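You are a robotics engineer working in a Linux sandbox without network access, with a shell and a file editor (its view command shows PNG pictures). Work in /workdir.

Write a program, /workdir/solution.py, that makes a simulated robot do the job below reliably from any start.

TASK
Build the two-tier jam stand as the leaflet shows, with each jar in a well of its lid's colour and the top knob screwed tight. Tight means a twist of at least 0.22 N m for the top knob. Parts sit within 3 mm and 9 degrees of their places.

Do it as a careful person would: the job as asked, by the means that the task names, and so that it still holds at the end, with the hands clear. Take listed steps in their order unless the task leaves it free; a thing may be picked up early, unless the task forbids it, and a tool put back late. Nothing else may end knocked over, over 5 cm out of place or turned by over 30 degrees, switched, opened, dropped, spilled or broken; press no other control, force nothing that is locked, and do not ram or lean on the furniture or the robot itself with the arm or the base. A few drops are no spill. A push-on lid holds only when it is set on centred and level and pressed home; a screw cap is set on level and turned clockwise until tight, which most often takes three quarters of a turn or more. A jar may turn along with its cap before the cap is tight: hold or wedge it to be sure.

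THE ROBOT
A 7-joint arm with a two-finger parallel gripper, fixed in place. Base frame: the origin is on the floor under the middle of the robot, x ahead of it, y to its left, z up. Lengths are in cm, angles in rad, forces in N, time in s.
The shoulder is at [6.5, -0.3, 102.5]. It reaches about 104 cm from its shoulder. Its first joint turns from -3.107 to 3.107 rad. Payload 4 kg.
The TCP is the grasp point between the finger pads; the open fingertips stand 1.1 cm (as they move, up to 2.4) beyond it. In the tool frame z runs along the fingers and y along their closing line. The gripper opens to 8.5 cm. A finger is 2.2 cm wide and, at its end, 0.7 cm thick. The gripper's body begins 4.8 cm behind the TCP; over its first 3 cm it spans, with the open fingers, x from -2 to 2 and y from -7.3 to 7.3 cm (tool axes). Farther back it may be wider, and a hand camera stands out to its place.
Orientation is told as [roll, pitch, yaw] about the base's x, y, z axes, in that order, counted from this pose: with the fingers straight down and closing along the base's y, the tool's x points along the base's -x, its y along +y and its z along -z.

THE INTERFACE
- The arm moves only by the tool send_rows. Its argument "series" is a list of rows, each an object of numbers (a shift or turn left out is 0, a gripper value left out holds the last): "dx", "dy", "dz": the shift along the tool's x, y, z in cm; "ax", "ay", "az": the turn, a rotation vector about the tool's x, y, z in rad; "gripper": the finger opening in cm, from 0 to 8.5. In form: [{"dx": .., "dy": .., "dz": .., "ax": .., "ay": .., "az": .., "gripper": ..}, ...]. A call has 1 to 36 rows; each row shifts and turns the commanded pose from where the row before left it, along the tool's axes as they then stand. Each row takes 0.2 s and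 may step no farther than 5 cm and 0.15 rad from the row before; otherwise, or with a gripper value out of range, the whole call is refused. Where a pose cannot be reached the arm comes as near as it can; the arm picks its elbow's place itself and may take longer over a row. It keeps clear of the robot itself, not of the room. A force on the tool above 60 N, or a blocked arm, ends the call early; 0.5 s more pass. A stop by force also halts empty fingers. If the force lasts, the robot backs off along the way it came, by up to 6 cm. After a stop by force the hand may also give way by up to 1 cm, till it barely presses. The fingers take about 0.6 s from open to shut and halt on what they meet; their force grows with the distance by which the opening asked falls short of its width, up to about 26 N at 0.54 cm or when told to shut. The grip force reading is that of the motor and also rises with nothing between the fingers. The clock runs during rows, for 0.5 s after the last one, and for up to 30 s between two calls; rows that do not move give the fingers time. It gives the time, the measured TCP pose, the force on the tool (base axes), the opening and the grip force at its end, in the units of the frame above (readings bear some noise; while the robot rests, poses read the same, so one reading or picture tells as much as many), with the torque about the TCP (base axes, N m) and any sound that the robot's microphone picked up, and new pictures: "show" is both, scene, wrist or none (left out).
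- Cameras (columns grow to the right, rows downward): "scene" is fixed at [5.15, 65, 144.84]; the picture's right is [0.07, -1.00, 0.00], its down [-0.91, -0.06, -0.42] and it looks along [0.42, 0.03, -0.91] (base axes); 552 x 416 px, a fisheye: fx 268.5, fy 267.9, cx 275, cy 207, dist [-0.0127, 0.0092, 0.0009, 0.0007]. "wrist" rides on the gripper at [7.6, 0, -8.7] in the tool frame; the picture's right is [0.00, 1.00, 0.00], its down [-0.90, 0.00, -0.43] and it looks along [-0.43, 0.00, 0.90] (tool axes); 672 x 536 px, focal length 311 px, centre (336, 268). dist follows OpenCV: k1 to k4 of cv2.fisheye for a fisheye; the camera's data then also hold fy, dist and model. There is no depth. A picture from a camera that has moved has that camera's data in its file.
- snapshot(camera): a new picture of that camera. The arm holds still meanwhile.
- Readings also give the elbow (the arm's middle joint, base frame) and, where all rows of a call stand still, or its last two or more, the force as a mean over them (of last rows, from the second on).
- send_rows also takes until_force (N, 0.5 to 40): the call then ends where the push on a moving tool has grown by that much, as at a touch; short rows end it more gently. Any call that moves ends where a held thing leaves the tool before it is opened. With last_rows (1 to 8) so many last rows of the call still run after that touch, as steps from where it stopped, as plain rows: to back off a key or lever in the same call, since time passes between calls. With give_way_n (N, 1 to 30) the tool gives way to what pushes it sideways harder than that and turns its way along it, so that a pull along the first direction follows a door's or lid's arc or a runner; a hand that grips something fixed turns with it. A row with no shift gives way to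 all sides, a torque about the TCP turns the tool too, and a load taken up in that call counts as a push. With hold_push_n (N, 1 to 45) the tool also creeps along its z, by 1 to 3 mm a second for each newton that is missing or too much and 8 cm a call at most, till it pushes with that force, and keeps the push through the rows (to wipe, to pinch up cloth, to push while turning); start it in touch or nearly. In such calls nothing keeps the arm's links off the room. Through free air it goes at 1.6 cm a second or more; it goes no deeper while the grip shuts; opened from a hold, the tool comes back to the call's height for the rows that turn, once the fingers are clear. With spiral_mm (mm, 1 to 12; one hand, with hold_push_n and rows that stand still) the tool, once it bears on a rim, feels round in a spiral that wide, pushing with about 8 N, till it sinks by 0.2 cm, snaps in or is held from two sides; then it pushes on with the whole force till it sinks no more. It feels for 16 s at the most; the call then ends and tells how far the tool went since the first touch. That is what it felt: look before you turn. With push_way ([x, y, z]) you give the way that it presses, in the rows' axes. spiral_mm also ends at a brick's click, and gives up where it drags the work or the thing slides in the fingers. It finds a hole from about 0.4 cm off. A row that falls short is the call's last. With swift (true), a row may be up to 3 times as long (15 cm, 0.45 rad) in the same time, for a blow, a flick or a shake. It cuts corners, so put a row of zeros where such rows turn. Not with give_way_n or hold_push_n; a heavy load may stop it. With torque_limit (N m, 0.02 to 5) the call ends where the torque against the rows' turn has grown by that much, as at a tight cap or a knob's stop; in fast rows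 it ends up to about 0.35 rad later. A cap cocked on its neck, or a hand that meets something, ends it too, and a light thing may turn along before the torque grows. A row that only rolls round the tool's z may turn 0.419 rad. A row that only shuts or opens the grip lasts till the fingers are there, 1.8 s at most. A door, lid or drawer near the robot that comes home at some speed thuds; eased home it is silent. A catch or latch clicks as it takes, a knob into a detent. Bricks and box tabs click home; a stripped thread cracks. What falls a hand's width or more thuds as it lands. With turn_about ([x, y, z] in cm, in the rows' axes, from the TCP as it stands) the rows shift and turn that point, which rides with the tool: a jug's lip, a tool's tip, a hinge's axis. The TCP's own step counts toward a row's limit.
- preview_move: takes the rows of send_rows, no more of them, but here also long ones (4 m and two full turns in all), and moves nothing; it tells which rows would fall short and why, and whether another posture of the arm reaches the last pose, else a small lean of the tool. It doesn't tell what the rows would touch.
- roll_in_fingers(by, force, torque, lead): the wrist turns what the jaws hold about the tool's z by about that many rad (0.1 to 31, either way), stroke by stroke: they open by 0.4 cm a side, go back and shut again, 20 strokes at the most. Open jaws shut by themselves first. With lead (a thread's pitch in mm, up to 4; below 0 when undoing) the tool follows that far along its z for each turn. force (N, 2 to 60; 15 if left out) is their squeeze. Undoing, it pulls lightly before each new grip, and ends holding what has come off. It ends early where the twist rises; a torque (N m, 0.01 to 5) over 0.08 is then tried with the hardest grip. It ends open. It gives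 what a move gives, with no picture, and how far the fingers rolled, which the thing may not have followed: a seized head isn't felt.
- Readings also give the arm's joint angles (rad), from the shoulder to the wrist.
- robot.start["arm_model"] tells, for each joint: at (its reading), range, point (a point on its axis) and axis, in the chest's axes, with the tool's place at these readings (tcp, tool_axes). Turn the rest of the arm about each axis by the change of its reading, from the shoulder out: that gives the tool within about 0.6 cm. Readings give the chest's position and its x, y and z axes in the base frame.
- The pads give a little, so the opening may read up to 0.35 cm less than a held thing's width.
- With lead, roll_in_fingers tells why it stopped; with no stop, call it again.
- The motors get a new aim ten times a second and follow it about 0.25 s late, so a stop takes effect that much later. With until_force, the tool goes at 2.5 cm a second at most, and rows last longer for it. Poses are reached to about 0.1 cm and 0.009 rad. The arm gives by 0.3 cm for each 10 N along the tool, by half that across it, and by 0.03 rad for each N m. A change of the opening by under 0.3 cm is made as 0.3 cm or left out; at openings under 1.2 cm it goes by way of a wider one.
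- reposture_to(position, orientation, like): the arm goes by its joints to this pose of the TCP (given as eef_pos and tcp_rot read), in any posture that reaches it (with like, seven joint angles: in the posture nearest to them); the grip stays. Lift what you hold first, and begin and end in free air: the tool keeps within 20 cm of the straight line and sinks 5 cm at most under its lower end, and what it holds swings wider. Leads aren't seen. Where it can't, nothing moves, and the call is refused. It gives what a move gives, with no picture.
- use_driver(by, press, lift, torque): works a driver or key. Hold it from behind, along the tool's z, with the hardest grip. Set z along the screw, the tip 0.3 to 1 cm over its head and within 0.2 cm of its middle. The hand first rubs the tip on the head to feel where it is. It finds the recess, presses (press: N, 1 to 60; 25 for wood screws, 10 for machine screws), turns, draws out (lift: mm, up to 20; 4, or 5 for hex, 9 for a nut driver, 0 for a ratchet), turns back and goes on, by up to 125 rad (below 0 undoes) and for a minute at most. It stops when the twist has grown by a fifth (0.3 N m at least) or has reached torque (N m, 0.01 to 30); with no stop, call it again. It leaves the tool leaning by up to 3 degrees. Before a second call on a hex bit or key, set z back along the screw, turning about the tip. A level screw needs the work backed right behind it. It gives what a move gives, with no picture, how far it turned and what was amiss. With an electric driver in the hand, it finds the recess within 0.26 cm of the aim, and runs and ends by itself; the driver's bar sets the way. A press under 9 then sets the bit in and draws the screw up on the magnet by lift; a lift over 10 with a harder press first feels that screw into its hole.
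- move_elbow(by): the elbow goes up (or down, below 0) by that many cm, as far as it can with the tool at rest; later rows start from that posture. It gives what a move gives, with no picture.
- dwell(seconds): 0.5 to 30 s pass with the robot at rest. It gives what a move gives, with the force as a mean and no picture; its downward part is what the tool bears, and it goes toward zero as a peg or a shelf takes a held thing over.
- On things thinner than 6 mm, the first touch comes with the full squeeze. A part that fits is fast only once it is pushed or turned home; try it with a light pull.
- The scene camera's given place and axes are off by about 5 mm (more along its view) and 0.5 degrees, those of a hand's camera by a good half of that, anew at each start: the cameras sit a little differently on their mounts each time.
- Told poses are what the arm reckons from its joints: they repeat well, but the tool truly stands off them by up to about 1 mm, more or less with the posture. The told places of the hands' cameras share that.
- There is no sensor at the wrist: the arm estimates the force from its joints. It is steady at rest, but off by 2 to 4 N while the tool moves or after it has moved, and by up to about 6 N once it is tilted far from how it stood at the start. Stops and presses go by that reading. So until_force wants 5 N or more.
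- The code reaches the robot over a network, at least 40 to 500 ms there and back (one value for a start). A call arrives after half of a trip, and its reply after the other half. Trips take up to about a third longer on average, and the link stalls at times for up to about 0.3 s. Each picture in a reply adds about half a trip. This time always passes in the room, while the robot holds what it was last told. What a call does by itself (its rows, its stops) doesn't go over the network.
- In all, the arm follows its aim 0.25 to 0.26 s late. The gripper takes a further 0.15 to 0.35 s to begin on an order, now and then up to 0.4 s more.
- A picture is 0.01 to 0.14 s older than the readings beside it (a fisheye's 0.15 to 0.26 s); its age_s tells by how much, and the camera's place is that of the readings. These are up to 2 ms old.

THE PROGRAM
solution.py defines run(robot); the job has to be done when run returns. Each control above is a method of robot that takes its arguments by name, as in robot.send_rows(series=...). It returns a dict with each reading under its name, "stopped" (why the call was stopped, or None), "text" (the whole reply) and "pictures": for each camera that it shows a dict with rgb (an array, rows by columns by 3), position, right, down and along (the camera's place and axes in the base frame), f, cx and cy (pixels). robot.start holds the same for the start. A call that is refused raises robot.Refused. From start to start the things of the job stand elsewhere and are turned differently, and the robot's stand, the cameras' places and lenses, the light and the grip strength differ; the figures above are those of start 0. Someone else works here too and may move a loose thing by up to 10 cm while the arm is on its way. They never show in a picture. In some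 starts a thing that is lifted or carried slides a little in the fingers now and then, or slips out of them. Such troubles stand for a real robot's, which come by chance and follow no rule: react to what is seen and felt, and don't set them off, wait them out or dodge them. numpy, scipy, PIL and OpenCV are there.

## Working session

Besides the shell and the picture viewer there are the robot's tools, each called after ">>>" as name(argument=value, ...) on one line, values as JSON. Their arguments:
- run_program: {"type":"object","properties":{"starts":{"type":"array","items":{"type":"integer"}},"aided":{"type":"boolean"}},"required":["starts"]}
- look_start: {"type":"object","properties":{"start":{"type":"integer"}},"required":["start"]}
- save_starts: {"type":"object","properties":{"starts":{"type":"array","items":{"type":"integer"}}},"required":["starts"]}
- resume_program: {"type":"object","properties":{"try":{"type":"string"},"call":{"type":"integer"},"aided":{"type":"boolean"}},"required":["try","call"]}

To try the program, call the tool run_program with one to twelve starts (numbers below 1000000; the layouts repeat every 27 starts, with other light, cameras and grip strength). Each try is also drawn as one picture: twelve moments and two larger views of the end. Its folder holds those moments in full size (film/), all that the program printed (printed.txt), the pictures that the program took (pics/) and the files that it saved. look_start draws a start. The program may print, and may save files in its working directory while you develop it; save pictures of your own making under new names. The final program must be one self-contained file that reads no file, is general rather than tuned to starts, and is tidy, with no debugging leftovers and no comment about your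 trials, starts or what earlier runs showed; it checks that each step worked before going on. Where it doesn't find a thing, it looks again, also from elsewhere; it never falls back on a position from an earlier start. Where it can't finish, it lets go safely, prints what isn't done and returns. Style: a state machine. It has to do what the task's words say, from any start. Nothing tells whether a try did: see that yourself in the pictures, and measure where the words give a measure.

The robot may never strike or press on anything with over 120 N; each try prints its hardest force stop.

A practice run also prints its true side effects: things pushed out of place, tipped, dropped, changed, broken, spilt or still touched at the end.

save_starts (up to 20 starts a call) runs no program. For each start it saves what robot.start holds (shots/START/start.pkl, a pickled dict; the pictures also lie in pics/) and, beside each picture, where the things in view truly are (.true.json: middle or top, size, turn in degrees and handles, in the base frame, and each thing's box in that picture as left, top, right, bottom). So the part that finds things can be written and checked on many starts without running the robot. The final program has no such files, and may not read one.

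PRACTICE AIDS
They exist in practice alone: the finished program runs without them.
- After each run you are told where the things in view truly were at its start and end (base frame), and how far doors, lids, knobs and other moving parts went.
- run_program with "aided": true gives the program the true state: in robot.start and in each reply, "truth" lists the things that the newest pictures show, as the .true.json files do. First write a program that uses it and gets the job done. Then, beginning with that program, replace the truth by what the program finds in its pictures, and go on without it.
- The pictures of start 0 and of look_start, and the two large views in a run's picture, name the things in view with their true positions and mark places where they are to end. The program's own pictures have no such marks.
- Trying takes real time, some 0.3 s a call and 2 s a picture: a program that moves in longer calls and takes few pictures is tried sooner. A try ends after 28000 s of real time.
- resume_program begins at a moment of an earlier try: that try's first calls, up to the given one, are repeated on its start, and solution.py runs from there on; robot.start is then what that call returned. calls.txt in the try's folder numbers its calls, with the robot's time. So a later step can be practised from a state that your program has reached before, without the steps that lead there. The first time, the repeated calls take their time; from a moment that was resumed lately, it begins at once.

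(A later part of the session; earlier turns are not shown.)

View /workdir/pics/a.png

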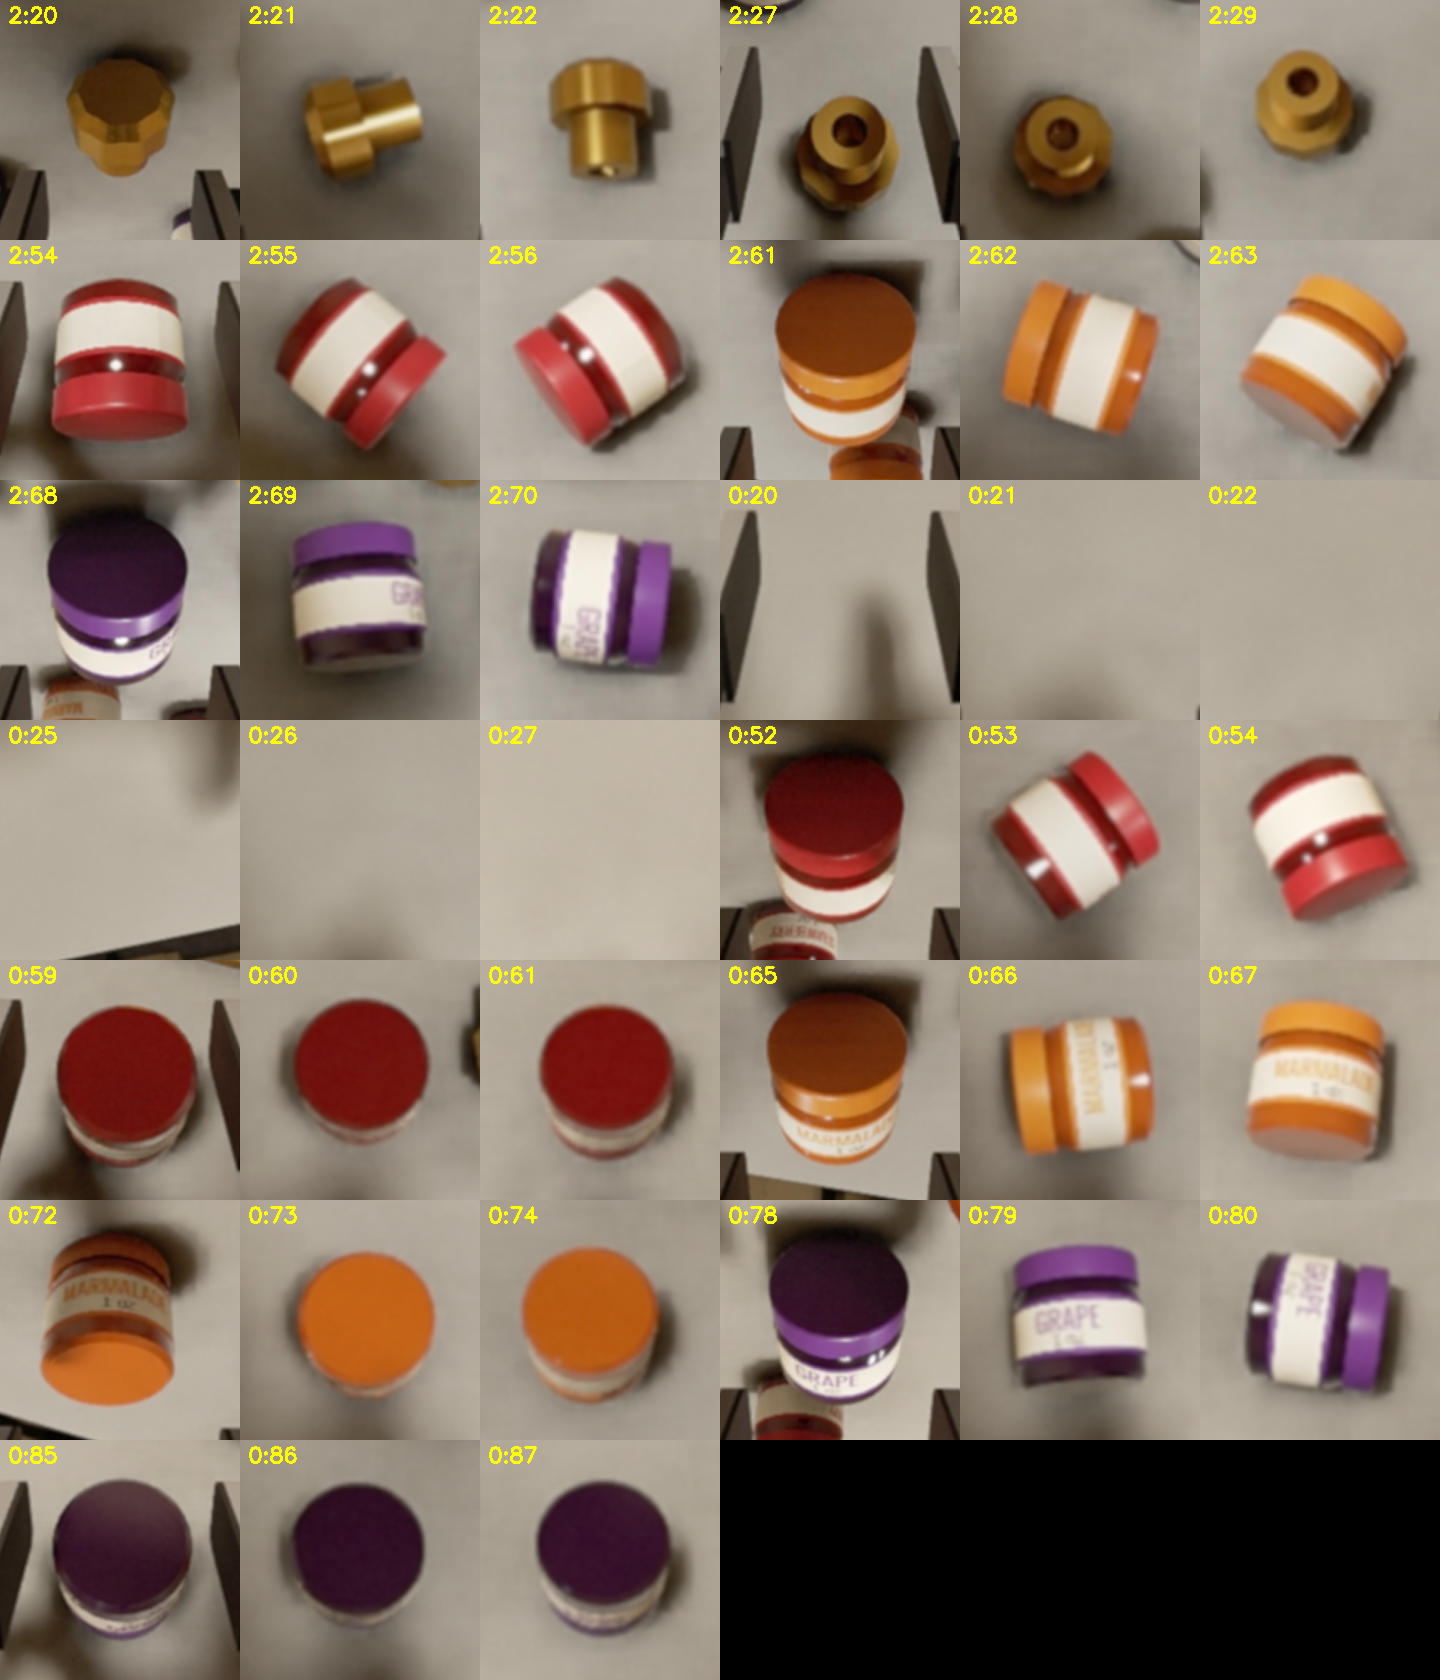

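```bash
cd /workdir && ls && wc -l src/* && cat src/a_base.py src/b_parts.py
```

```text
build.sh
dev
log.txt
pics
runs
shots
solution.py
src
src_v15
src_v16
start0
   180 src/a_base.py
   209 src/b_parts.py
   415 src/c_vision.py
   272 src/d_world.py
   561 src/e_planner.py
    99 src/f_arm.py
   453 src/g_task.py
  2189 total
"""Builds the two-tier jam stand of the leaflet.

The hand camera finds the parts by colour, locates them by fitting their outlines and
calibrates itself on them. A planner picks hand poses that are in reach and clear of
the other things. A state machine works through the leaflet's steps and checks each.
Lengths are in cm, angles in rad, all in the robot's base frame unless said otherwise.
"""
from collections import Counter, namedtuple
from enum import Enum
from itertools import islice

import cv2
import numpy as np
from scipy.spatial.transform import Rotation

UP = np.array([0.0, 0.0, 1.0])
TABLE = 74.0
HIGH = 106.0  # a hand at this height is above everything on the table


# ---------------------------------------------------------------- geometry

def wrap(angle, period=2 * np.pi):
    return (angle + period / 2) % period - period / 2


def unit(v):
    return v / max(np.linalg.norm(v), 1e-9)


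def ramp(x, low, high):
    """0 at low, 1 at high."""
    return np.clip((x - low) / (high - low), 0, 1)


def way(angle):
    """The level unit vector at this angle, or one for each of an array of angles."""
    return np.stack([np.cos(angle), np.sin(angle), np.zeros_like(angle)], -1)


def circle(count):
    return way((np.arange(count) + 0.5) * 2 * np.pi / count)


def apart(a, b):
    """The level distance between points."""
    a, b = np.asarray(a), np.asarray(b)
    return np.hypot(a[..., 0] - b[..., 0], a[..., 1] - b[..., 1])


def bearing(a, b):
    """The direction in which b lies from a."""
    a, b = np.asarray(a), np.asarray(b)
    return np.arctan2(b[..., 1] - a[..., 1], b[..., 0] - a[..., 0])


def at_height(point, z):
    return np.array([point[0], point[1], z], float)


def combinations(*lists):
    """All ways to take one value from each list, as rows."""
    return np.stack(np.meshgrid(*lists, indexing="ij"), -1).reshape(-1, len(lists)).astype(float)


def separation(*gaps):
    """The signed distance that results from gaps along directions at right angles."""
    outside = np.sqrt(sum(np.maximum(gap, 0) ** 2 for gap in gaps))
    widest = gaps[0]
    for gap in gaps[1:]:
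        widest = np.maximum(widest, gap)
    return outside + np.minimum(widest, 0)


def rot(vector):
    return Rotation.from_rotvec(vector).as_matrix()


def rotvec(matrix):
    return Rotation.from_matrix(matrix).as_rotvec()


def spin(axis, angle):
    """Rotations about a coordinate axis (0, 1 or 2), for one angle or an array of them."""
    angle = np.asarray(angle, float)
    i, j = (axis + 1) % 3, (axis + 2) % 3
    m = np.zeros(angle.shape + (3, 3))
    m[..., axis, axis] = 1
    m[..., i, i] = m[..., j, j] = np.cos(angle)
    m[..., j, i] = np.sin(angle)
    m[..., i, j] = -np.sin(angle)
    return m


# ---------------------------------------------------------------- the robot's build

# A pose of the hand is [x, y, z, heading, tilt]: the camera is on the heading's side of the
# hand, and the fingers are swung that way from straight down by the tilt.

SHOULDER = np.array([6.0, 0.0, 102.47])
MAST = np.array([-7.7, 13.0])
UPPER_ARM, FOREARM, WRIST_TO_TCP = 42.1, 31.43, 30.95
JOINT_LIMITS = np.array([3.05, 2.2, 3.05, 2.53, 3.05, 2.04, 3.05])
FINGERS_DOWN = np.diag([-1.0, 1.0, -1.0])
OPEN, PAD = 8.5, 1.1  # the widest opening, and half the width of a finger


def azimuth(point):
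    return bearing(SHOULDER, point)


def radius(point):
    return apart(point, SHOULDER)


def attitude(heading, tilt):
    """The tool's axes at this heading and tilt."""
    return spin(2, heading) @ spin(1, -np.asarray(tilt)) @ np.diag([1.0, -1.0, -1.0])


def axes_at(poses):
    return attitude(poses[..., 3], poses[..., 4])


def raised(poses, height):
    return poses + np.multiply.outer(height, [0, 0, 1, 0, 0])


def at_pose(pose, z):
    return raised(pose, z - pose[2])


def ring_pose(angle, distance, z, tilt):
    """The pose at this azimuth and distance from the shoulder that heads outward."""
    return np.array([*at_height(SHOULDER + distance * way(angle), z), angle, tilt])


def arc(start, end):
    """A route from one pose to another that leads round the shoulder."""
    count = int(abs(azimuth(end) - azimuth(start)) / 0.5) + 2
    route = np.linspace(start, end, count)
    angles, distances = np.linspace(*[(azimuth(pose), radius(pose)) for pose in (start, end)], count).T
    route[:, :2] = (SHOULDER + distances[:, None] * way(angles))[:, :2]
    return route


def tool_pose(reply):
    turn = Rotation.from_euler("xyz", reply["tcp_rot"]).as_matrix()
    return np.array(reply["eef_pos"], float), turn @ FINGERS_DOWN


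def fingertip(opening):
    """How far the fingertips stand beyond the TCP."""
    return np.sqrt(5.7 ** 2 - (opening / 2 - 0.65) ** 2) - 3.3


def hand_hulls(opening):
    """Convex pieces of the hand that its camera sees, as corner points in the tool frame."""
    gap, tip = opening / 2, fingertip(opening)
    knuckle = combinations((-1.9, 1.9), (gap + 0.1, gap + 3.1), (tip - 4.7,))
    pad = np.vstack([combinations((-PAD, PAD), (gap, gap + 0.85), (tip,)),
                     combinations((-PAD, PAD), (gap, gap + 1.4), (tip - 1.9, tip - 3.8))])
    joint = np.vstack([combinations((-1.4, 1.4), (gap + 0.1, gap + 1.9), (tip - 3.5,)), knuckle])
    links = np.vstack([knuckle, combinations((-1.9, 1.9), (0.7, 7.3), (-7.0,))])
    right = [pad, joint, links]
    return right + [h * [1, -1, 1] for h in right] + [combinations((-2, 2), (-3.5, 3.5), (-4.8, -7.0))]


def hand_boxes(opening):
    """One half of the hand, from the fingertip to the wrist, as ranges along the tool's axes."""
    gap, tip = opening / 2, fingertip(opening)
    return np.array([[(-PAD, PAD), (gap, gap + 0.9), (tip - 1.0, tip)],
                     [(-PAD, PAD), (gap, gap + 1.35), (tip - 3.8, tip - 1.0)],
                     [(-1.95, 1.95), (gap, gap + 3.1), (-4.8, tip - 3.8)],
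                     [(-2.0, 2.0), (-1.0, 6.4 + 0.22 * gap), (-10.4, -4.8)],
                     [(-5.5, 0.0), (-1.0, 2.0), (-12.4, -8.7)],
                     [(0.0, 10.2), (-1.0, 1.5), (-12.5, -8.4)],
                     [(-3.75, 3.75), (-1.0, 3.75), (-15.0, -10.4)],
                     [(-4.5, 8.6), (-1.0, 4.6), (-17.5, -14.3)],
                     [(-4.5, 4.5), (-1.0, 4.5), (-WRIST_TO_TCP, -17.5)]])


# ---------------------------------------------------------------- the parts

RED, ORANGE, PURPLE = "red jar", "orange jar", "purple jar"
FOOT, LARGE, SMALL = "foot", "large tier", "small tier"
BLACK, BRASS, GREEN = "black sleeve", "brass sleeve", "green sleeve"
WASHER, KNOB = "washer", "top knob"
JARS, TIERS, SLEEVES = (RED, ORANGE, PURPLE), (LARGE, SMALL), (BLACK, BRASS, GREEN)
STACK = (BLACK, LARGE, BRASS, SMALL, GREEN, WASHER, KNOB)  # on the post, from the bottom up

# radius and height
SIZE = {RED: (2.07, 4.2), ORANGE: (2.07, 4.2), PURPLE: (2.07, 4.2),
        FOOT: (7.2, 20.6), LARGE: (11.5, 2.8), SMALL: (7.8, 2.8),
        BLACK: (1.23, 2.0), BRASS: (1.23, 5.2), GREEN: (1.23, 3.4),
        WASHER: (1.62, 0.8), KNOB: (1.63, 3.6)}
COUNT = {kind: 4 if kind in JARS else 1 for kind in SIZE}

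FOOT_RIM, FOOT_TOP, POST_TOP = 1.0, 2.0, 17.2  # heights on the foot; the stud stands on the post
PLATE, RING = 0.7, 1.3  # heights on a tier
LID, LABEL, KNOB_HEAD = 3.2, (0.89, 2.49), (1.8, 3.1)  # heights on a jar and on the knob
POST, HUB, HOLE = 0.49, 1.24, 0.54  # half widths of the square shapes
GLASS, STUD, STUD_TIP, SLEEVE_BORE, WASHER_BORE, KNOB_TOP = 2.06, 0.38, 0.28, 0.87, 0.5, 1.27  # radii
WELL, WELL_RING = 2.25, 2.64  # radii of a well, inside and outside
TIER_PLAY = 0.035  # the angle by which a tier can tip on the post


def wells(kind):
    """The middles of a part's wells in its own frame, each with the jar that it takes."""
    if kind == LARGE:
        return [(8.7 * way(k * np.pi / 4), (RED, ORANGE)[k % 2]) for k in range(8)]
    return [(5.0 * way(k * np.pi / 2), PURPLE) for k in range(4) if kind == SMALL]


def seat(kind):
    """The height at which a part sits on the post."""
    return TABLE + FOOT_TOP + sum(SIZE[below][1] for below in STACK[:STACK.index(kind)])


def line(a, b, count, weight):
    """Edge samples (point, tangent, weight) along a straight edge."""
    s = (np.arange(count)[:, None] + 0.5) / count
    return np.hstack([a + s * (b - a), np.tile(np.append(unit(b - a), weight), (count, 1))])


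def round_edges(eye, r, z0, z1, count, middle=(0, 0, 0), bore=False, crease=0.5, low=0.4, sides=0):
    """Edge samples of a cylinder or a bore that are seen from eye.

    crease weighs the near end's rim where it meets a visible wall, low the far end's rim.
    """
    out = circle(count)
    to_eye = (eye - middle) * [1, 1, 0]
    wall_seen = (out @ to_eye > r) != bore
    if eye[2] < (z0 + z1) / 2:
        z0, z1 = z1, z0
    cap_seen = abs(eye[2] - z0) > abs(z1 - z0)
    found = []
    for z, weight in ((z1, np.where(wall_seen, crease if cap_seen else 1.0, float(cap_seen))),
                      (z0, low * wall_seen)):
        found.append(np.column_stack([middle + r * out + z * UP, np.cross(UP, out), weight]))
    distance = np.linalg.norm(to_eye)
    if sides and distance > r + 0.15 * abs(eye[2] - z1):
        for sign in (-1, 1):
            side = middle + r * way(bearing(middle, eye) + sign * np.arccos(r / distance))
            found.append(line(side + z0 * UP, side + z1 * UP, sides, 1.0))
    found = np.vstack(found)
    return found[found[:, 6] > 0]


def wall_edge(eye, r, z, count, weight):
    """Edge samples of a line round a cylinder's wall, where it faces the eye well."""
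    out = circle(count)
    out = out[out @ eye - r > 0.17 * abs(eye[2] - z)]
    return np.column_stack([r * out + z * UP, np.cross(UP, out), np.full(len(out), weight)])


def square_edges(eye, half, z0, z1, count, rim=1.0, upright=1.0, crease=0.5):
    """Edge samples of the top rim and the upright edges of a square prism."""
    found = [np.zeros((0, 7))]
    for k in range(4):
        normal, onward = way(k * np.pi / 2), way((k + 1) * np.pi / 2)
        corner = half * (normal + onward)
        seen = eye @ normal > half, eye @ onward > half
        if rim:
            middle = half * normal + z1 * UP
            found.append(line(middle - 0.8 * half * onward, middle + 0.8 * half * onward,
                              count, rim * (crease if seen[0] else 1.0)))
        if upright and any(seen):
            found.append(line(corner + z0 * UP, corner + z1 * UP, count, upright * (crease if all(seen) else 1.0)))
    return np.vstack(found)


def outline(kind, eye):
    """Edge samples of a part as seen from eye, all in the part's own frame."""
    r, height = SIZE[kind]
    if kind in JARS:
        found = [round_edges(eye, r, LID, height - 0.05, 48, crease=0, low=0.15, sides=3)]
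        found += [wall_edge(eye, GLASS, z, 48, 0.7) for z in LABEL]
    elif kind in SLEEVES:
        found = [round_edges(eye, r, 0, height, 32, low=0.3, sides=int(2 * height)),
                 round_edges(eye, SLEEVE_BORE, 0, height, 24, bore=True, crease=1, low=0)]
    elif kind == WASHER:
        found = [round_edges(eye, r, 0, height, 40, crease=1, low=0),
                 round_edges(eye, WASHER_BORE, 0, height, 12, bore=True, crease=1, low=0)]
    elif kind == KNOB:
        found = [round_edges(eye, r, *KNOB_HEAD, 40, crease=0, low=0.5, sides=3),
                 round_edges(eye, KNOB_TOP, 0, height, 10, crease=1, low=0)]
    elif kind in TIERS:
        found = [round_edges(eye, r, 0, PLATE, 72, crease=0.3, low=0),
                 square_edges(eye, HUB, PLATE, height, 5, upright=0.5),
                 square_edges(eye, HOLE, 0, height, 2, upright=0, crease=1)]
        for middle, _ in wells(kind):
            found.append(round_edges(eye, WELL_RING, PLATE, RING, 20, middle, crease=0))
            found.append(round_edges(eye, WELL, PLATE, RING, 20, middle, bore=True, crease=0))
    else:
        found = [round_edges(eye, r, 0, FOOT_RIM, 72, crease=0, low=0.3),
                 round_edges(eye, STUD, POST_TOP + 0.5, height - 0.2, 12, crease=0, low=0, sides=8),
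                 round_edges(eye, STUD_TIP, 0, height, 12, crease=1, low=0)]
    return np.vstack(found)


class Thing:
    """A part and its pose: the middle of its underside, and its axes."""

    def __init__(self, kind, origin, axes=None, score=0.0):
        self.kind, self.score = kind, score
        self.origin = np.array(origin, float)
        self.axes = np.eye(3) if axes is None else np.array(axes, float)
        self.radius, self.height = SIZE[kind]

    def copy(self):
        return Thing(self.kind, self.origin, self.axes, self.score)

    def take_pose(self, other):
        self.origin, self.axes = other.origin.copy(), other.axes.copy()

    def point(self, local):
        return self.origin + np.asarray(local, float) @ self.axes.T

    def out_of(self, origin, axes):
        """This thing, taken from a frame with this origin and these axes into the base frame."""
        return Thing(self.kind, origin + axes @ self.origin, axes @ self.axes, self.score)

    def into(self, origin, axes):
        return self.out_of(-axes.T @ origin, axes.T)

    @property
    def middle(self):
        return self.point(self.height / 2 * UP)

    @property
    def yaw(self):
        return float(np.arctan2(self.axes[1, 0], self.axes[0, 0]))

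    @property
    def lean(self):
        return float(np.arccos(np.clip(self.axes[2, 2], -1, 1)))

    @property
    def upright(self):
        return bool(self.lean < 0.6)

    @property
    def lying(self):
        return bool(abs(self.lean - np.pi / 2) < np.pi / 2 - 0.6)

    def edges(self, eye):
        """Points, tangents and weights of the edges that are seen from eye."""
        found = outline(self.kind, (eye - self.origin) @ self.axes)
        return self.point(found[:, :3]), found[:, 3:6] @ self.axes.T, found[:, 6]

    def solids(self):
        """Upright cylinders (x, y, radius, bottom, top) that enclose the thing."""
        if self.lying:
            overhang = max(self.height / 2 - 0.6 * self.radius, 0)
            middles = self.middle + np.outer((-overhang, 0, overhang), self.axes[:, 2])
            return np.array([[x, y, 1.05 * self.radius, z - self.radius, z + self.radius] for x, y, z in middles])
        if self.kind == FOOT:
            shape = [(self.radius, FOOT_RIM), (4.0, 1.8), (POST * 2 ** 0.5, self.height)]
        elif self.kind in TIERS:
            shape = [(self.radius, RING), (HUB * 2 ** 0.5, self.height)]
        else:
            shape = [(self.radius, self.height)]
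        x, y, z = self.middle - self.height / 2 * UP
        sway = np.sin(self.lean) * (self.lean > 0.1)
        return np.array([[x, y, r, z - sway * r, z + top + sway * r] for r, top in shape])


def resting(kind, spot, lean=0.0, yaw=0.0):
    """A part that rests with its middle above a spot, its top leaning toward yaw."""
    thing = Thing(kind, spot, spin(2, yaw) @ spin(1, lean))
    thing.origin += spot + UP * (thing.radius if thing.lying else thing.height / 2) - thing.middle
    return thing


def solids_of(things):
    return np.vstack([np.zeros((0, 5))] + [thing.solids() for thing in things])


def carry_along(things, before, after):
    """Moves things as if they were fixed to a part that went from one pose to another."""
    for thing in things:
        thing.take_pose(thing.into(before.origin, before.axes).out_of(after.origin, after.axes))


def shift_along(things, before, after):
    """Shifts things by as much as a part went from one pose to another."""
    for thing in things:
        thing.origin = thing.origin + after.origin - before.origin
```

```bash
cd /workdir && cat src/c_vision.py
```

```text
# ---------------------------------------------------------------- pictures and outlines

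def sample(image, uv):
    """Values of an image at an array of pixel places."""
    flat = np.asarray(uv, np.float32).reshape(-1, 2)
    size = len(flat)
    grid = np.resize(flat, (size // 1000 + 1, 1000, 2))
    values = cv2.remap(image, grid, None, cv2.INTER_LINEAR, borderMode=cv2.BORDER_REPLICATE)
    return values.reshape((-1,) + image.shape[2:])[:size].reshape(np.shape(uv)[:-1] + image.shape[2:])


def blur(image, sigma):
    return cv2.GaussianBlur(image, (0, 0), sigma)


class Mount:
    """What is learnt about the hand camera: its offset from the told pose, and its colour cast."""

    def __init__(self):
        self.offset = np.zeros(6)
        self.cast = np.array([1.04, 1.0, 0.9], np.float32)

    def learn_cast(self, views):
        grey = np.vstack([view.grey_pixels(view.rgb / self.cast) for view in views])
        if len(grey) > 1000:
            cast = np.median(grey, 0) * self.cast
            self.cast = cast / cast.mean()
        for view in views:
            view.update()


class View:
    """A picture of the hand camera with its geometry, colours and edges."""

    def __init__(self, reply, mount):
        picture = reply["pictures"]["wrist"]
        self.mount = mount
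        self.blockers = []
        self.tcp, self.tool = tool_pose(reply)
        self.opening = float(reply["grip_width"])
        self.told_eye = np.array(picture["position"], float)
        self.told_axes = np.array([picture["right"], picture["down"], picture["along"]], float)
        self.focal, self.centre = picture["f"], np.array([picture["cx"], picture["cy"]], float)
        self.rgb = blur(np.asarray(picture["rgb"], np.float32), 0.8)
        gain = 1 / (blur(self.rgb.mean(2), 4) + 20)[..., None]
        self.gx = cv2.Sobel(self.rgb, cv2.CV_32F, 1, 0, scale=1 / 8) * gain
        self.gy = cv2.Sobel(self.rgb, cv2.CV_32F, 0, 1, scale=1 / 8) * gain
        xx, yy, xy = (self.gx ** 2).sum(2), (self.gy ** 2).sum(2), (self.gx * self.gy).sum(2)
        self.grain = np.dstack([xx - yy, 2 * xy]) / (xx + yy + 0.1 ** 2)[..., None]
        self.update()

    def update(self):
        """Takes over the mount's calibration."""
        self.eye = self.told_eye + self.mount.offset[:3] @ self.told_axes
        self.axes = rot(self.mount.offset[3:]).T @ self.told_axes
        hidden = np.zeros(self.rgb.shape[:2], np.uint8)
        for corners in hand_hulls(self.opening):
            uv = self.project(self.tcp + corners @ self.tool.T)
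            cv2.fillConvexPoly(hidden, cv2.convexHull(np.round(uv).astype(np.int32)), 1)
        hidden[[0, -1]] = hidden[:, [0, -1]] = 1
        margin = 9 if self.mount.offset.any() else 25
        self.clear = (1 - cv2.dilate(hidden, np.ones((margin, margin), np.uint8))).astype(np.float32)
        balanced = self.rgb / self.mount.cast
        grey = self.grey_pixels(balanced)
        self.colour = balanced / (float(np.median(grey.mean(1))) if len(grey) > 300 else 140.0)

    def grey_pixels(self, image):
        pixels = image[::4, ::4][self.clear[::4, ::4] > 0]
        return pixels[(pixels.min(1) > 0.8 * pixels.max(1)) & (pixels.max(1) > 75)]

    def project(self, points):
        local = (np.asarray(points) - self.eye) @ self.axes.T
        return self.centre + self.focal * local[..., :2] / np.maximum(local[..., 2:], 0.5)

    def on_level(self, uv, z):
        """Where the rays through these pixels meet a level plane."""
        flat = (np.asarray(uv, float) - self.centre) / self.focal
        rays = flat @ self.axes[:2] + self.axes[2]
        return self.eye + rays * (z - self.eye[2]) / np.minimum(rays[..., 2:], -0.05)

    def scale(self, point):
        """Pixels for each cm at this point."""
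        return self.focal / max((point - self.eye) @ self.axes[2], 1.0)

    def unblocked(self, points, own=None):
        """Which of these points no blocker hides; own is the thing that they lie on."""
        free = np.ones(points.shape[:-1], bool)
        ray = self.eye - points
        length = np.maximum((ray[..., :2] ** 2).sum(-1), 1e-9)
        for x, y, r, bottom, top in solids_of(thing for thing in self.blockers if thing is not own):
            enter = np.maximum((bottom - points[..., 2]) / np.maximum(ray[..., 2], 1e-6), 0)
            leave = np.minimum((top - 0.05 - points[..., 2]) / np.maximum(ray[..., 2], 1e-6), 1)
            nearest = (((x, y) - points[..., :2]) * ray[..., :2]).sum(-1) / length
            passing = points + ray * np.minimum(np.maximum(nearest, enter), leave)[..., None]
            free &= (enter > leave) | (apart(passing, (x, y)) > r + 0.1)
        return free

    def shows(self, points, own=None):
        return (sample(self.clear, self.project(points)) > 0.99) & self.unblocked(points, own)

    def colours(self, points, own=None):
        """The colours of those points that are in view."""
        return sample(self.colour, self.project(points))[self.shows(points, own)]

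    def coverage(self, thing):
        """The share of a thing's outline that is in view."""
        points, _, weights = thing.edges(self.eye)
        return float(weights @ self.shows(points, thing) / weights.sum())

    def trace(self, thing):
        """A thing's edges in this picture: points, pixels, pixel normals, weights, and their full sum."""
        points, tangents, weights = thing.edges(self.eye)
        uv = self.project(points)
        step = self.project(points + 0.01 * tangents) - uv
        normals = step[:, ::-1] * [1, -1] / np.maximum(np.linalg.norm(step, axis=1, keepdims=True), 1e-9)
        return points, uv, normals, weights * self.unblocked(points, thing), weights.sum()

    def match(self, thing, shifts, most=1000):
        """How well edges run along a thing's outline (-1 to 1), for each shift of it in pixels."""
        _, uv, normals, weights, whole = self.trace(thing)
        stride = np.count_nonzero(weights) // most + 1
        keep = np.flatnonzero(weights)[::stride]
        if not len(keep):
            return np.zeros(len(shifts))
        uv, (nx, ny), weights = uv[keep], normals[keep].T, weights[keep] * stride
        places = uv + shifts[:, None]
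        seen = sample(self.clear, places) * weights
        agreement = (sample(self.grain, places) * np.stack([nx ** 2 - ny ** 2, 2 * nx * ny], 1)).sum(-1)
        least = 0.15 if thing in self.blockers else 0.5
        return (agreement * seen).sum(1) / np.maximum(seen.sum(1), least * whole)

    def support(self, thing):
        return float(self.match(thing, np.zeros((1, 2)))[0])

    def slide(self, thing, reach):
        """Shifts a thing on its level, by up to reach, to where its outline matches best."""
        anchor = thing.middle if thing.lean > 0.3 else thing.point(UP * min(thing.height, 3.0))
        span = min(reach * self.scale(anchor), 100)
        steps = np.linspace(-span, span, 2 * int(span / 1.4) + 3)
        shifts = combinations(steps, steps)
        scores = self.match(thing, shifts, 130)
        best = int(np.argmax(scores))
        thing.origin = thing.origin + self.on_level(self.project(anchor) + shifts[best], anchor[2]) - anchor
        return float(scores[best])

    def scan(self, thing, direction, least, most):
        """Shifts a thing in a direction to where its outline matches best, and tells by how much."""
        start, steps, scores = thing.origin, np.arange(least, most, 0.1), []
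        for step in steps:
            thing.origin = start + step * direction
            scores.append(self.match(thing, combinations((-2, -1, 0, 1, 2), (-0.5, 0.5))).max())
        best = steps[np.argmax(scores)]
        thing.origin = start + best * direction
        return best

    def across(self, places, normals):
        """The strength of the picture's edges at these places, across these normals."""
        change = sample(self.gx, places) * normals[..., :1] + sample(self.gy, places) * normals[..., 1:]
        return np.linalg.norm(change, axis=-1)

    def measure(self, thing, reach):
        """Finds the picture's edges near a thing's outline.

        Gives the outline's points, their gaps to the edges in pixels, the gaps' gradients
        with respect to a shift of the points, and weights.
        """
        points, uv, normals, weights, _ = self.trace(thing)
        steps = np.arange(-reach - 0.5, reach + 0.6, 0.5)
        strength = self.across(uv[:, None] + steps[:, None] * normals[:, None], normals[:, None])
        left, mid, right = strength[:, :-2], strength[:, 1:-1], strength[:, 2:]
        peaks = (mid >= left) * (mid > right) * np.sqrt(mid) * np.exp(-0.5 * (steps[1:-1] / reach) ** 2)
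        pick = np.arange(len(uv)), peaks.argmax(1)
        left, mid, right = left[pick], mid[pick], right[pick]
        gaps = steps[1:-1][pick[1]] + 0.25 * (right - left) / np.maximum(2 * mid - left - right, 1e-6)
        weights = weights * (peaks[pick] > 0) * ramp(mid, 0.03, 0.14) * (sample(self.clear, uv) > 0.99)
        depth = np.maximum((points - self.eye) @ self.axes[2], 0.5)
        inward = -(normals * (uv - self.centre)).sum(1) / self.focal
        gradients = np.column_stack([normals, inward]) @ self.axes * (self.focal / depth)[:, None]
        keep = weights > 0
        return points[keep], gaps[keep], gradients[keep], weights[keep]


def at_rest(thing):
    """The ways in which a thing at rest may be off: rows of (shift, turn), each one standard deviation."""
    turns = thing.kind in TIERS or thing.lean > 0.3
    return np.diag([2.0, 2.0, 0, 0, 0, 0.3 * turns])


def in_fingers(view, slid):
    """The ways in which a held thing may be off, if it has slid between the pads or not."""
    shift, turn = (0.4, 0.04) if slid else (0.06, 0.01)
    return lambda _: np.diag([shift, 0.05, shift, 0.003, turn, 0.005]) @ np.kron(np.eye(2), view.tool.T)


def on_post(_):
    """The ways in which a tier may be off, given its play on the post."""
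    return np.diag([0.1, 0.1, 0.03, 0.015, 0.015, 0.03])


def adjust(sightings, freedom=at_rest, mount=None, reaches=(3, 2, 2, 1.5)):
    """Fits things to the pictures that show them; sightings is a list of (thing, views).

    With a mount, the camera's offset is fitted along with them.
    """
    views = {view for _, seen in sightings for view in seen}
    ways = [freedom(thing) for thing, _ in sightings]
    mount_ways = np.diag([0.4] * 3 + [0.008] * 3)
    total = np.zeros(6 * len(sightings) + 6)
    if mount:
        total[-6:] = mount.offset / np.diag(mount_ways)
    for reach in reaches:
        normal, right = np.eye(len(total)), -total
        for i, (thing, seen) in enumerate(sightings):
            slots = np.r_[6 * i:6 * i + 6, -6:0]
            for view in seen:
                points, gaps, gradients, weights = view.measure(thing, reach)
                own = np.hstack([gradients, np.cross(points - thing.middle, gradients)]) @ ways[i].T
                camera = -np.hstack([gradients @ view.told_axes.T,
                                     np.cross(points - view.eye, gradients) @ view.axes.T]) @ mount_ways
                rows = np.hstack([own, camera * bool(mount)])
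                weights = weights / (1 + (gaps / (0.4 * reach)) ** 2) * min(1.0, 60 / max(weights.sum(), 1))
                normal[np.ix_(slots, slots)] += rows.T @ (rows * weights[:, None])
                right[slots] += rows.T @ (gaps * weights)
        change = np.linalg.solve(normal, right)
        total = total + change
        for i, (thing, _) in enumerate(sightings):
            step, middle = change[6 * i:6 * i + 6] @ ways[i], thing.middle
            thing.axes = rot(step[3:]) @ thing.axes
            thing.origin = middle + step[:3] - thing.axes[:, 2] * thing.height / 2
        if mount:
            mount.offset = total[-6:] @ mount_ways
            for view in views:
                view.update()


class Post(Thing):
    """The square part of the foot's post, whose edges tell how the foot is turned."""

    def edges(self, eye):
        found = square_edges((eye - self.origin) @ self.axes, POST, 5.0, POST_TOP - 0.3, 40, rim=0, crease=1)
        return self.point(found[:, :3]), found[:, 3:6] @ self.axes.T, found[:, 6]


def turn_to_post(views, foot):
    """Turns the foot so that its square post fits these pictures."""
    def strength(yaw):
        post = Post(FOOT, foot.origin, spin(2, yaw))
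        traces = [(view, view.trace(post)) for view in views]
        return sum(np.mean(np.sqrt(view.across(uv, normals)) * sample(view.clear, uv))
                   for view, (_, uv, normals, _, _) in traces)

    post = Post(FOOT, foot.origin, spin(2, max(np.arange(60) * np.pi / 120, key=strength)))
    adjust([(post, views)], lambda _: np.diag([0.1, 0.1, 0, 0, 0, 0.1]), reaches=(2, 2, 1.5, 1.5))
    foot.axes = post.axes


# ---------------------------------------------------------------- colours and detection

def tints(colour):
    """How much (0 to 1) each white-balanced colour looks like each material."""
    hsv = cv2.cvtColor(np.asarray(colour, np.float32).reshape(-1, 1, 3), cv2.COLOR_RGB2HSV)
    hue, saturation, value = np.moveaxis(hsv.reshape(np.shape(colour)), -1, 0)

    def near(middle, width):
        return ramp(abs(wrap(hue - middle, 360)), width + 8, width)

    shadow = near(35, 20) * ramp(saturation + 0.6 * value, 0.85, 0.7)
    return {RED: near(0, 9) * ramp(saturation, 0.15, 0.4) * ramp(value, 0.15, 0.3),
            ORANGE: near(29, 12) * ramp(saturation, 0.2, 0.75) * ramp(value, 0.4, 0.8),
            PURPLE: near(285, 38) * ramp(saturation, 0.12, 0.35) * ramp(value, 0.06, 0.14),
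            "wood": near(35, 15) * ramp(saturation, 0.25, 0.4) * ramp(value, 0.2, 0.4),
            "table": np.maximum(ramp(saturation, 0.25, 0.15), shadow) * ramp(value, 0.14, 0.24)
            * ramp(value, 1.5, 1.35)}


def ring_colours(view, thing, radii, z, count=16):
    """Colours on circles about a thing's axis, where they are in view."""
    return view.colours(thing.point(np.vstack([r * circle(count) + z * UP for r in radii])), thing)


def surroundings(view, thing):
    """Colours just outside a thing's silhouette."""
    height = FOOT_RIM if thing.kind == FOOT else thing.height
    ends = view.project(thing.point([0 * UP, height * UP]))
    rims = thing.point([(thing.radius + 0.9) * circle(20) + z * UP for z in (0, height)])
    outward = (view.project(rims) - ends[:, None]) @ (ends[1] - ends[0]) * [[-1], [1]] >= 0
    return view.colours(rims[outward], thing)


def likeness(view, thing):
    """How well (0 to 1) the colours at a thing's place suit its kind."""
    kind, height = thing.kind, thing.height
    radii = {FOOT: (4, 6), LARGE: (3, 5), SMALL: (6.8,), KNOB: (0.4, 0.9, 1.4), WASHER: (0.9, 1.2)}
    radii = radii.get(kind, (0.8, 1.6) if kind in JARS else (1.05,))
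    top = ring_colours(view, thing, radii, height if thing.radius < 5 else PLATE)
    around = surroundings(view, thing)
    if len(top) < 8 * len(radii) or len(around) < 6:
        return 0.0
    on_grey = tints(around)["table"]
    ground = np.median(around[on_grey > 0.5] if (on_grey > 0.5).sum() > 2 else around, 0)
    r, g, b = np.maximum(np.median(top, 0), 0.01) / np.maximum(ground, 0.02)
    light, blue, green = (r + g + b) / 3, b / r, g / max(r, b)
    bore = ring_colours(view, thing, (0.1 if kind == WASHER else 0.4,), height, 6)
    hollow = 1 - np.median(bore.mean(1)) / max(np.median(top.mean(1)), 0.02) if len(bore) else 0.0
    shiny = ramp(light, 1.1, 1.3) * ramp(blue, 0.98, 0.9)
    brassy = max(ramp(blue, 0.75, 0.5), shiny) * ramp(green, 1.15, 1.02) * ramp(g / r, 0.3, 0.42)
    if kind in JARS:
        fit = ramp(tints(top)[kind].mean(), 0.05, 0.45) * ramp(blue if kind == ORANGE else 0, 0.85, 0.7)
    elif kind in TIERS:
        painted = paint(view, thing, np.array([thing.yaw]))[0]
        fit = ramp(tints(top)["wood"].mean(), 0.1, 0.4) * ramp(painted, 0.1, 0.4)
    elif kind in (FOOT, BLACK):
        fit = ramp(light, 0.85, 0.65) * ramp(green, 1.35, 1.15) * ramp(blue, 0.5, 0.7) * ramp(blue, 2.2, 1.7)
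    elif kind == GREEN:
        fit = ramp(green, 1.1, 1.3)
    elif kind == WASHER:
        fit = ramp(light, 1.05, 1.2) * ramp(hollow, 0.1, 0.25) * ramp(blue, 0.55, 0.7)
    elif kind == BRASS:
        fit = brassy * ramp(hollow, 0.1, 0.4)
    else:
        fit = brassy
    return float(fit * ramp(on_grey.mean(), 0.15, 0.4))


def paint(view, tier, yaws):
    """For each of these yaws of a tier, how much of its red or purple rings shows that colour."""
    jar = wells(tier.kind)[0][1]
    rings = np.vstack([middle + (WELL + WELL_RING) / 2 * circle(12) + RING * UP
                       for middle, kind in wells(tier.kind) if kind == jar])
    points = tier.origin + np.einsum("yij,pj->ypi", spin(2, yaws), rings)
    seen = view.shows(points, tier)
    return (tints(sample(view.colour, view.project(points)))[jar] * seen).sum(1) / np.maximum(seen.sum(1), 12)


def turn_to_paint(view, thing):
    """Turns a tier so that its coloured rings lie where the picture shows them."""
    if thing.kind in TIERS:
        yaws = np.arange(45) * np.pi / 90
        thing.axes = spin(2, yaws[np.argmax(paint(view, thing, yaws))])


def locate(view, thing, reach):
    """Moves a thing to where its outline fits a picture, within reach of its place, and gives the support."""
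    if view.slide(thing, reach) < 0.2:
        return 0.0
    adjust([(thing, [view])], reaches=(3, 2, 1.5))
    return max(view.support(thing), 0.0)


class Chart:
    """A picture redrawn on a level plane, for finding blobs of known size."""
    CELL = 0.3

    def __init__(self, view, z):
        height = view.eye[2] - z
        ahead = view.on_level(view.centre, z) - view.eye
        middle = view.eye + ahead * min(1.0, 0.8 * height / max(np.hypot(*ahead[:2]), 1e-6))
        steps = np.arange(-1.3 * height - 4, 1.3 * height + 4, self.CELL)
        self.points = combinations(middle[0] + steps, middle[1] + steps, [z]).reshape(len(steps), -1, 3)
        uv = view.project(self.points)
        self.colour = sample(view.colour, uv)
        self.clear = sample(view.clear, uv)
        self.clear[self.clear > 0] *= view.unblocked(self.points[self.clear > 0])

    def mean(self, image, sigma):
        return blur(image * self.clear, sigma / self.CELL) / (blur(self.clear, sigma / self.CELL) + 1e-3)

    def blobs(self, image, r, floor, most, where=True):
        """The places where image is higher in a disc of radius r than round it."""
        response = (self.mean(image, 0.5 * r) - self.mean(image, 1.1 * r)) * ((self.clear > 0.99) & where)
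        size = 2 * int(r / self.CELL) + 1
        peaks = (response > floor) & (response >= cv2.dilate(response, np.ones((size, size), np.uint8)))
        return self.points[peaks][np.argsort(-response[peaks])[:most]]

    def seeds(self, wanted):
        """Places worth a closer look, each with a kind of part that might be there."""
        tint = tints(self.colour)
        red, _, blue = np.moveaxis(np.log(self.colour + 0.15), -1, 0)
        on_table = self.mean(tint["table"], 3.0) > 0.2
        on_wood = self.mean(tint["wood"], 3.0) > 0.35
        searches = [((kind,), tint[kind], 2.2, 0.1, 8) for kind in JARS]
        searches += [(SLEEVES + (KNOB,), -blue, 1.4, 0.08, 35, on_table),
                     ((WASHER, KNOB, BRASS), red, 1.6, 0.025, 35, on_table),
                     (TIERS, -self.colour[..., 0], 1.5, 0.06, 6, on_wood),
                     ((FOOT,), -blue, 7.0, 0.1, 6)]
        return [(point, kind) for kinds, *search in searches if any(kind in wanted for kind in kinds)
                for point in self.blobs(*search) for kind in kinds if kind in wanted]


def detect(view, wanted):
    """The wanted kinds of parts that stand on the table in a picture."""
    found = []
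    for point, kind in Chart(view, TABLE + 2.5).seeds(wanted):
        blob_height = FOOT_RIM if kind == FOOT else SIZE[kind][1] * (0.8 if kind in JARS + (WASHER,) else 0.6)
        thing = Thing(kind, at_height(view.on_level(view.project(point), TABLE + blob_height), TABLE))
        for reach in (1.2, 0.6) if kind in TIERS else (2.0 if kind == FOOT else 1.2,):
            turn_to_paint(view, thing)
            match = view.slide(thing, reach)
        if match > 0.25 and likeness(view, thing) > 0.1:
            adjust([(thing, [view])], reaches=(3, 2, 1.5))
            thing.score = view.support(thing) * likeness(view, thing)
            if thing.score > 0.3:
                found.append(thing)
    return best_apart(found)


def best_apart(things):
    """Of things that claim the same place, keeps the best rated."""
    kept = []
    for thing in sorted(things, key=lambda t: -t.score * t.radius ** 0.25):
        if all(apart(thing.middle, k.middle) > thing.radius + k.radius - 0.8 for k in kept):
            kept.append(thing)
    return kept
```

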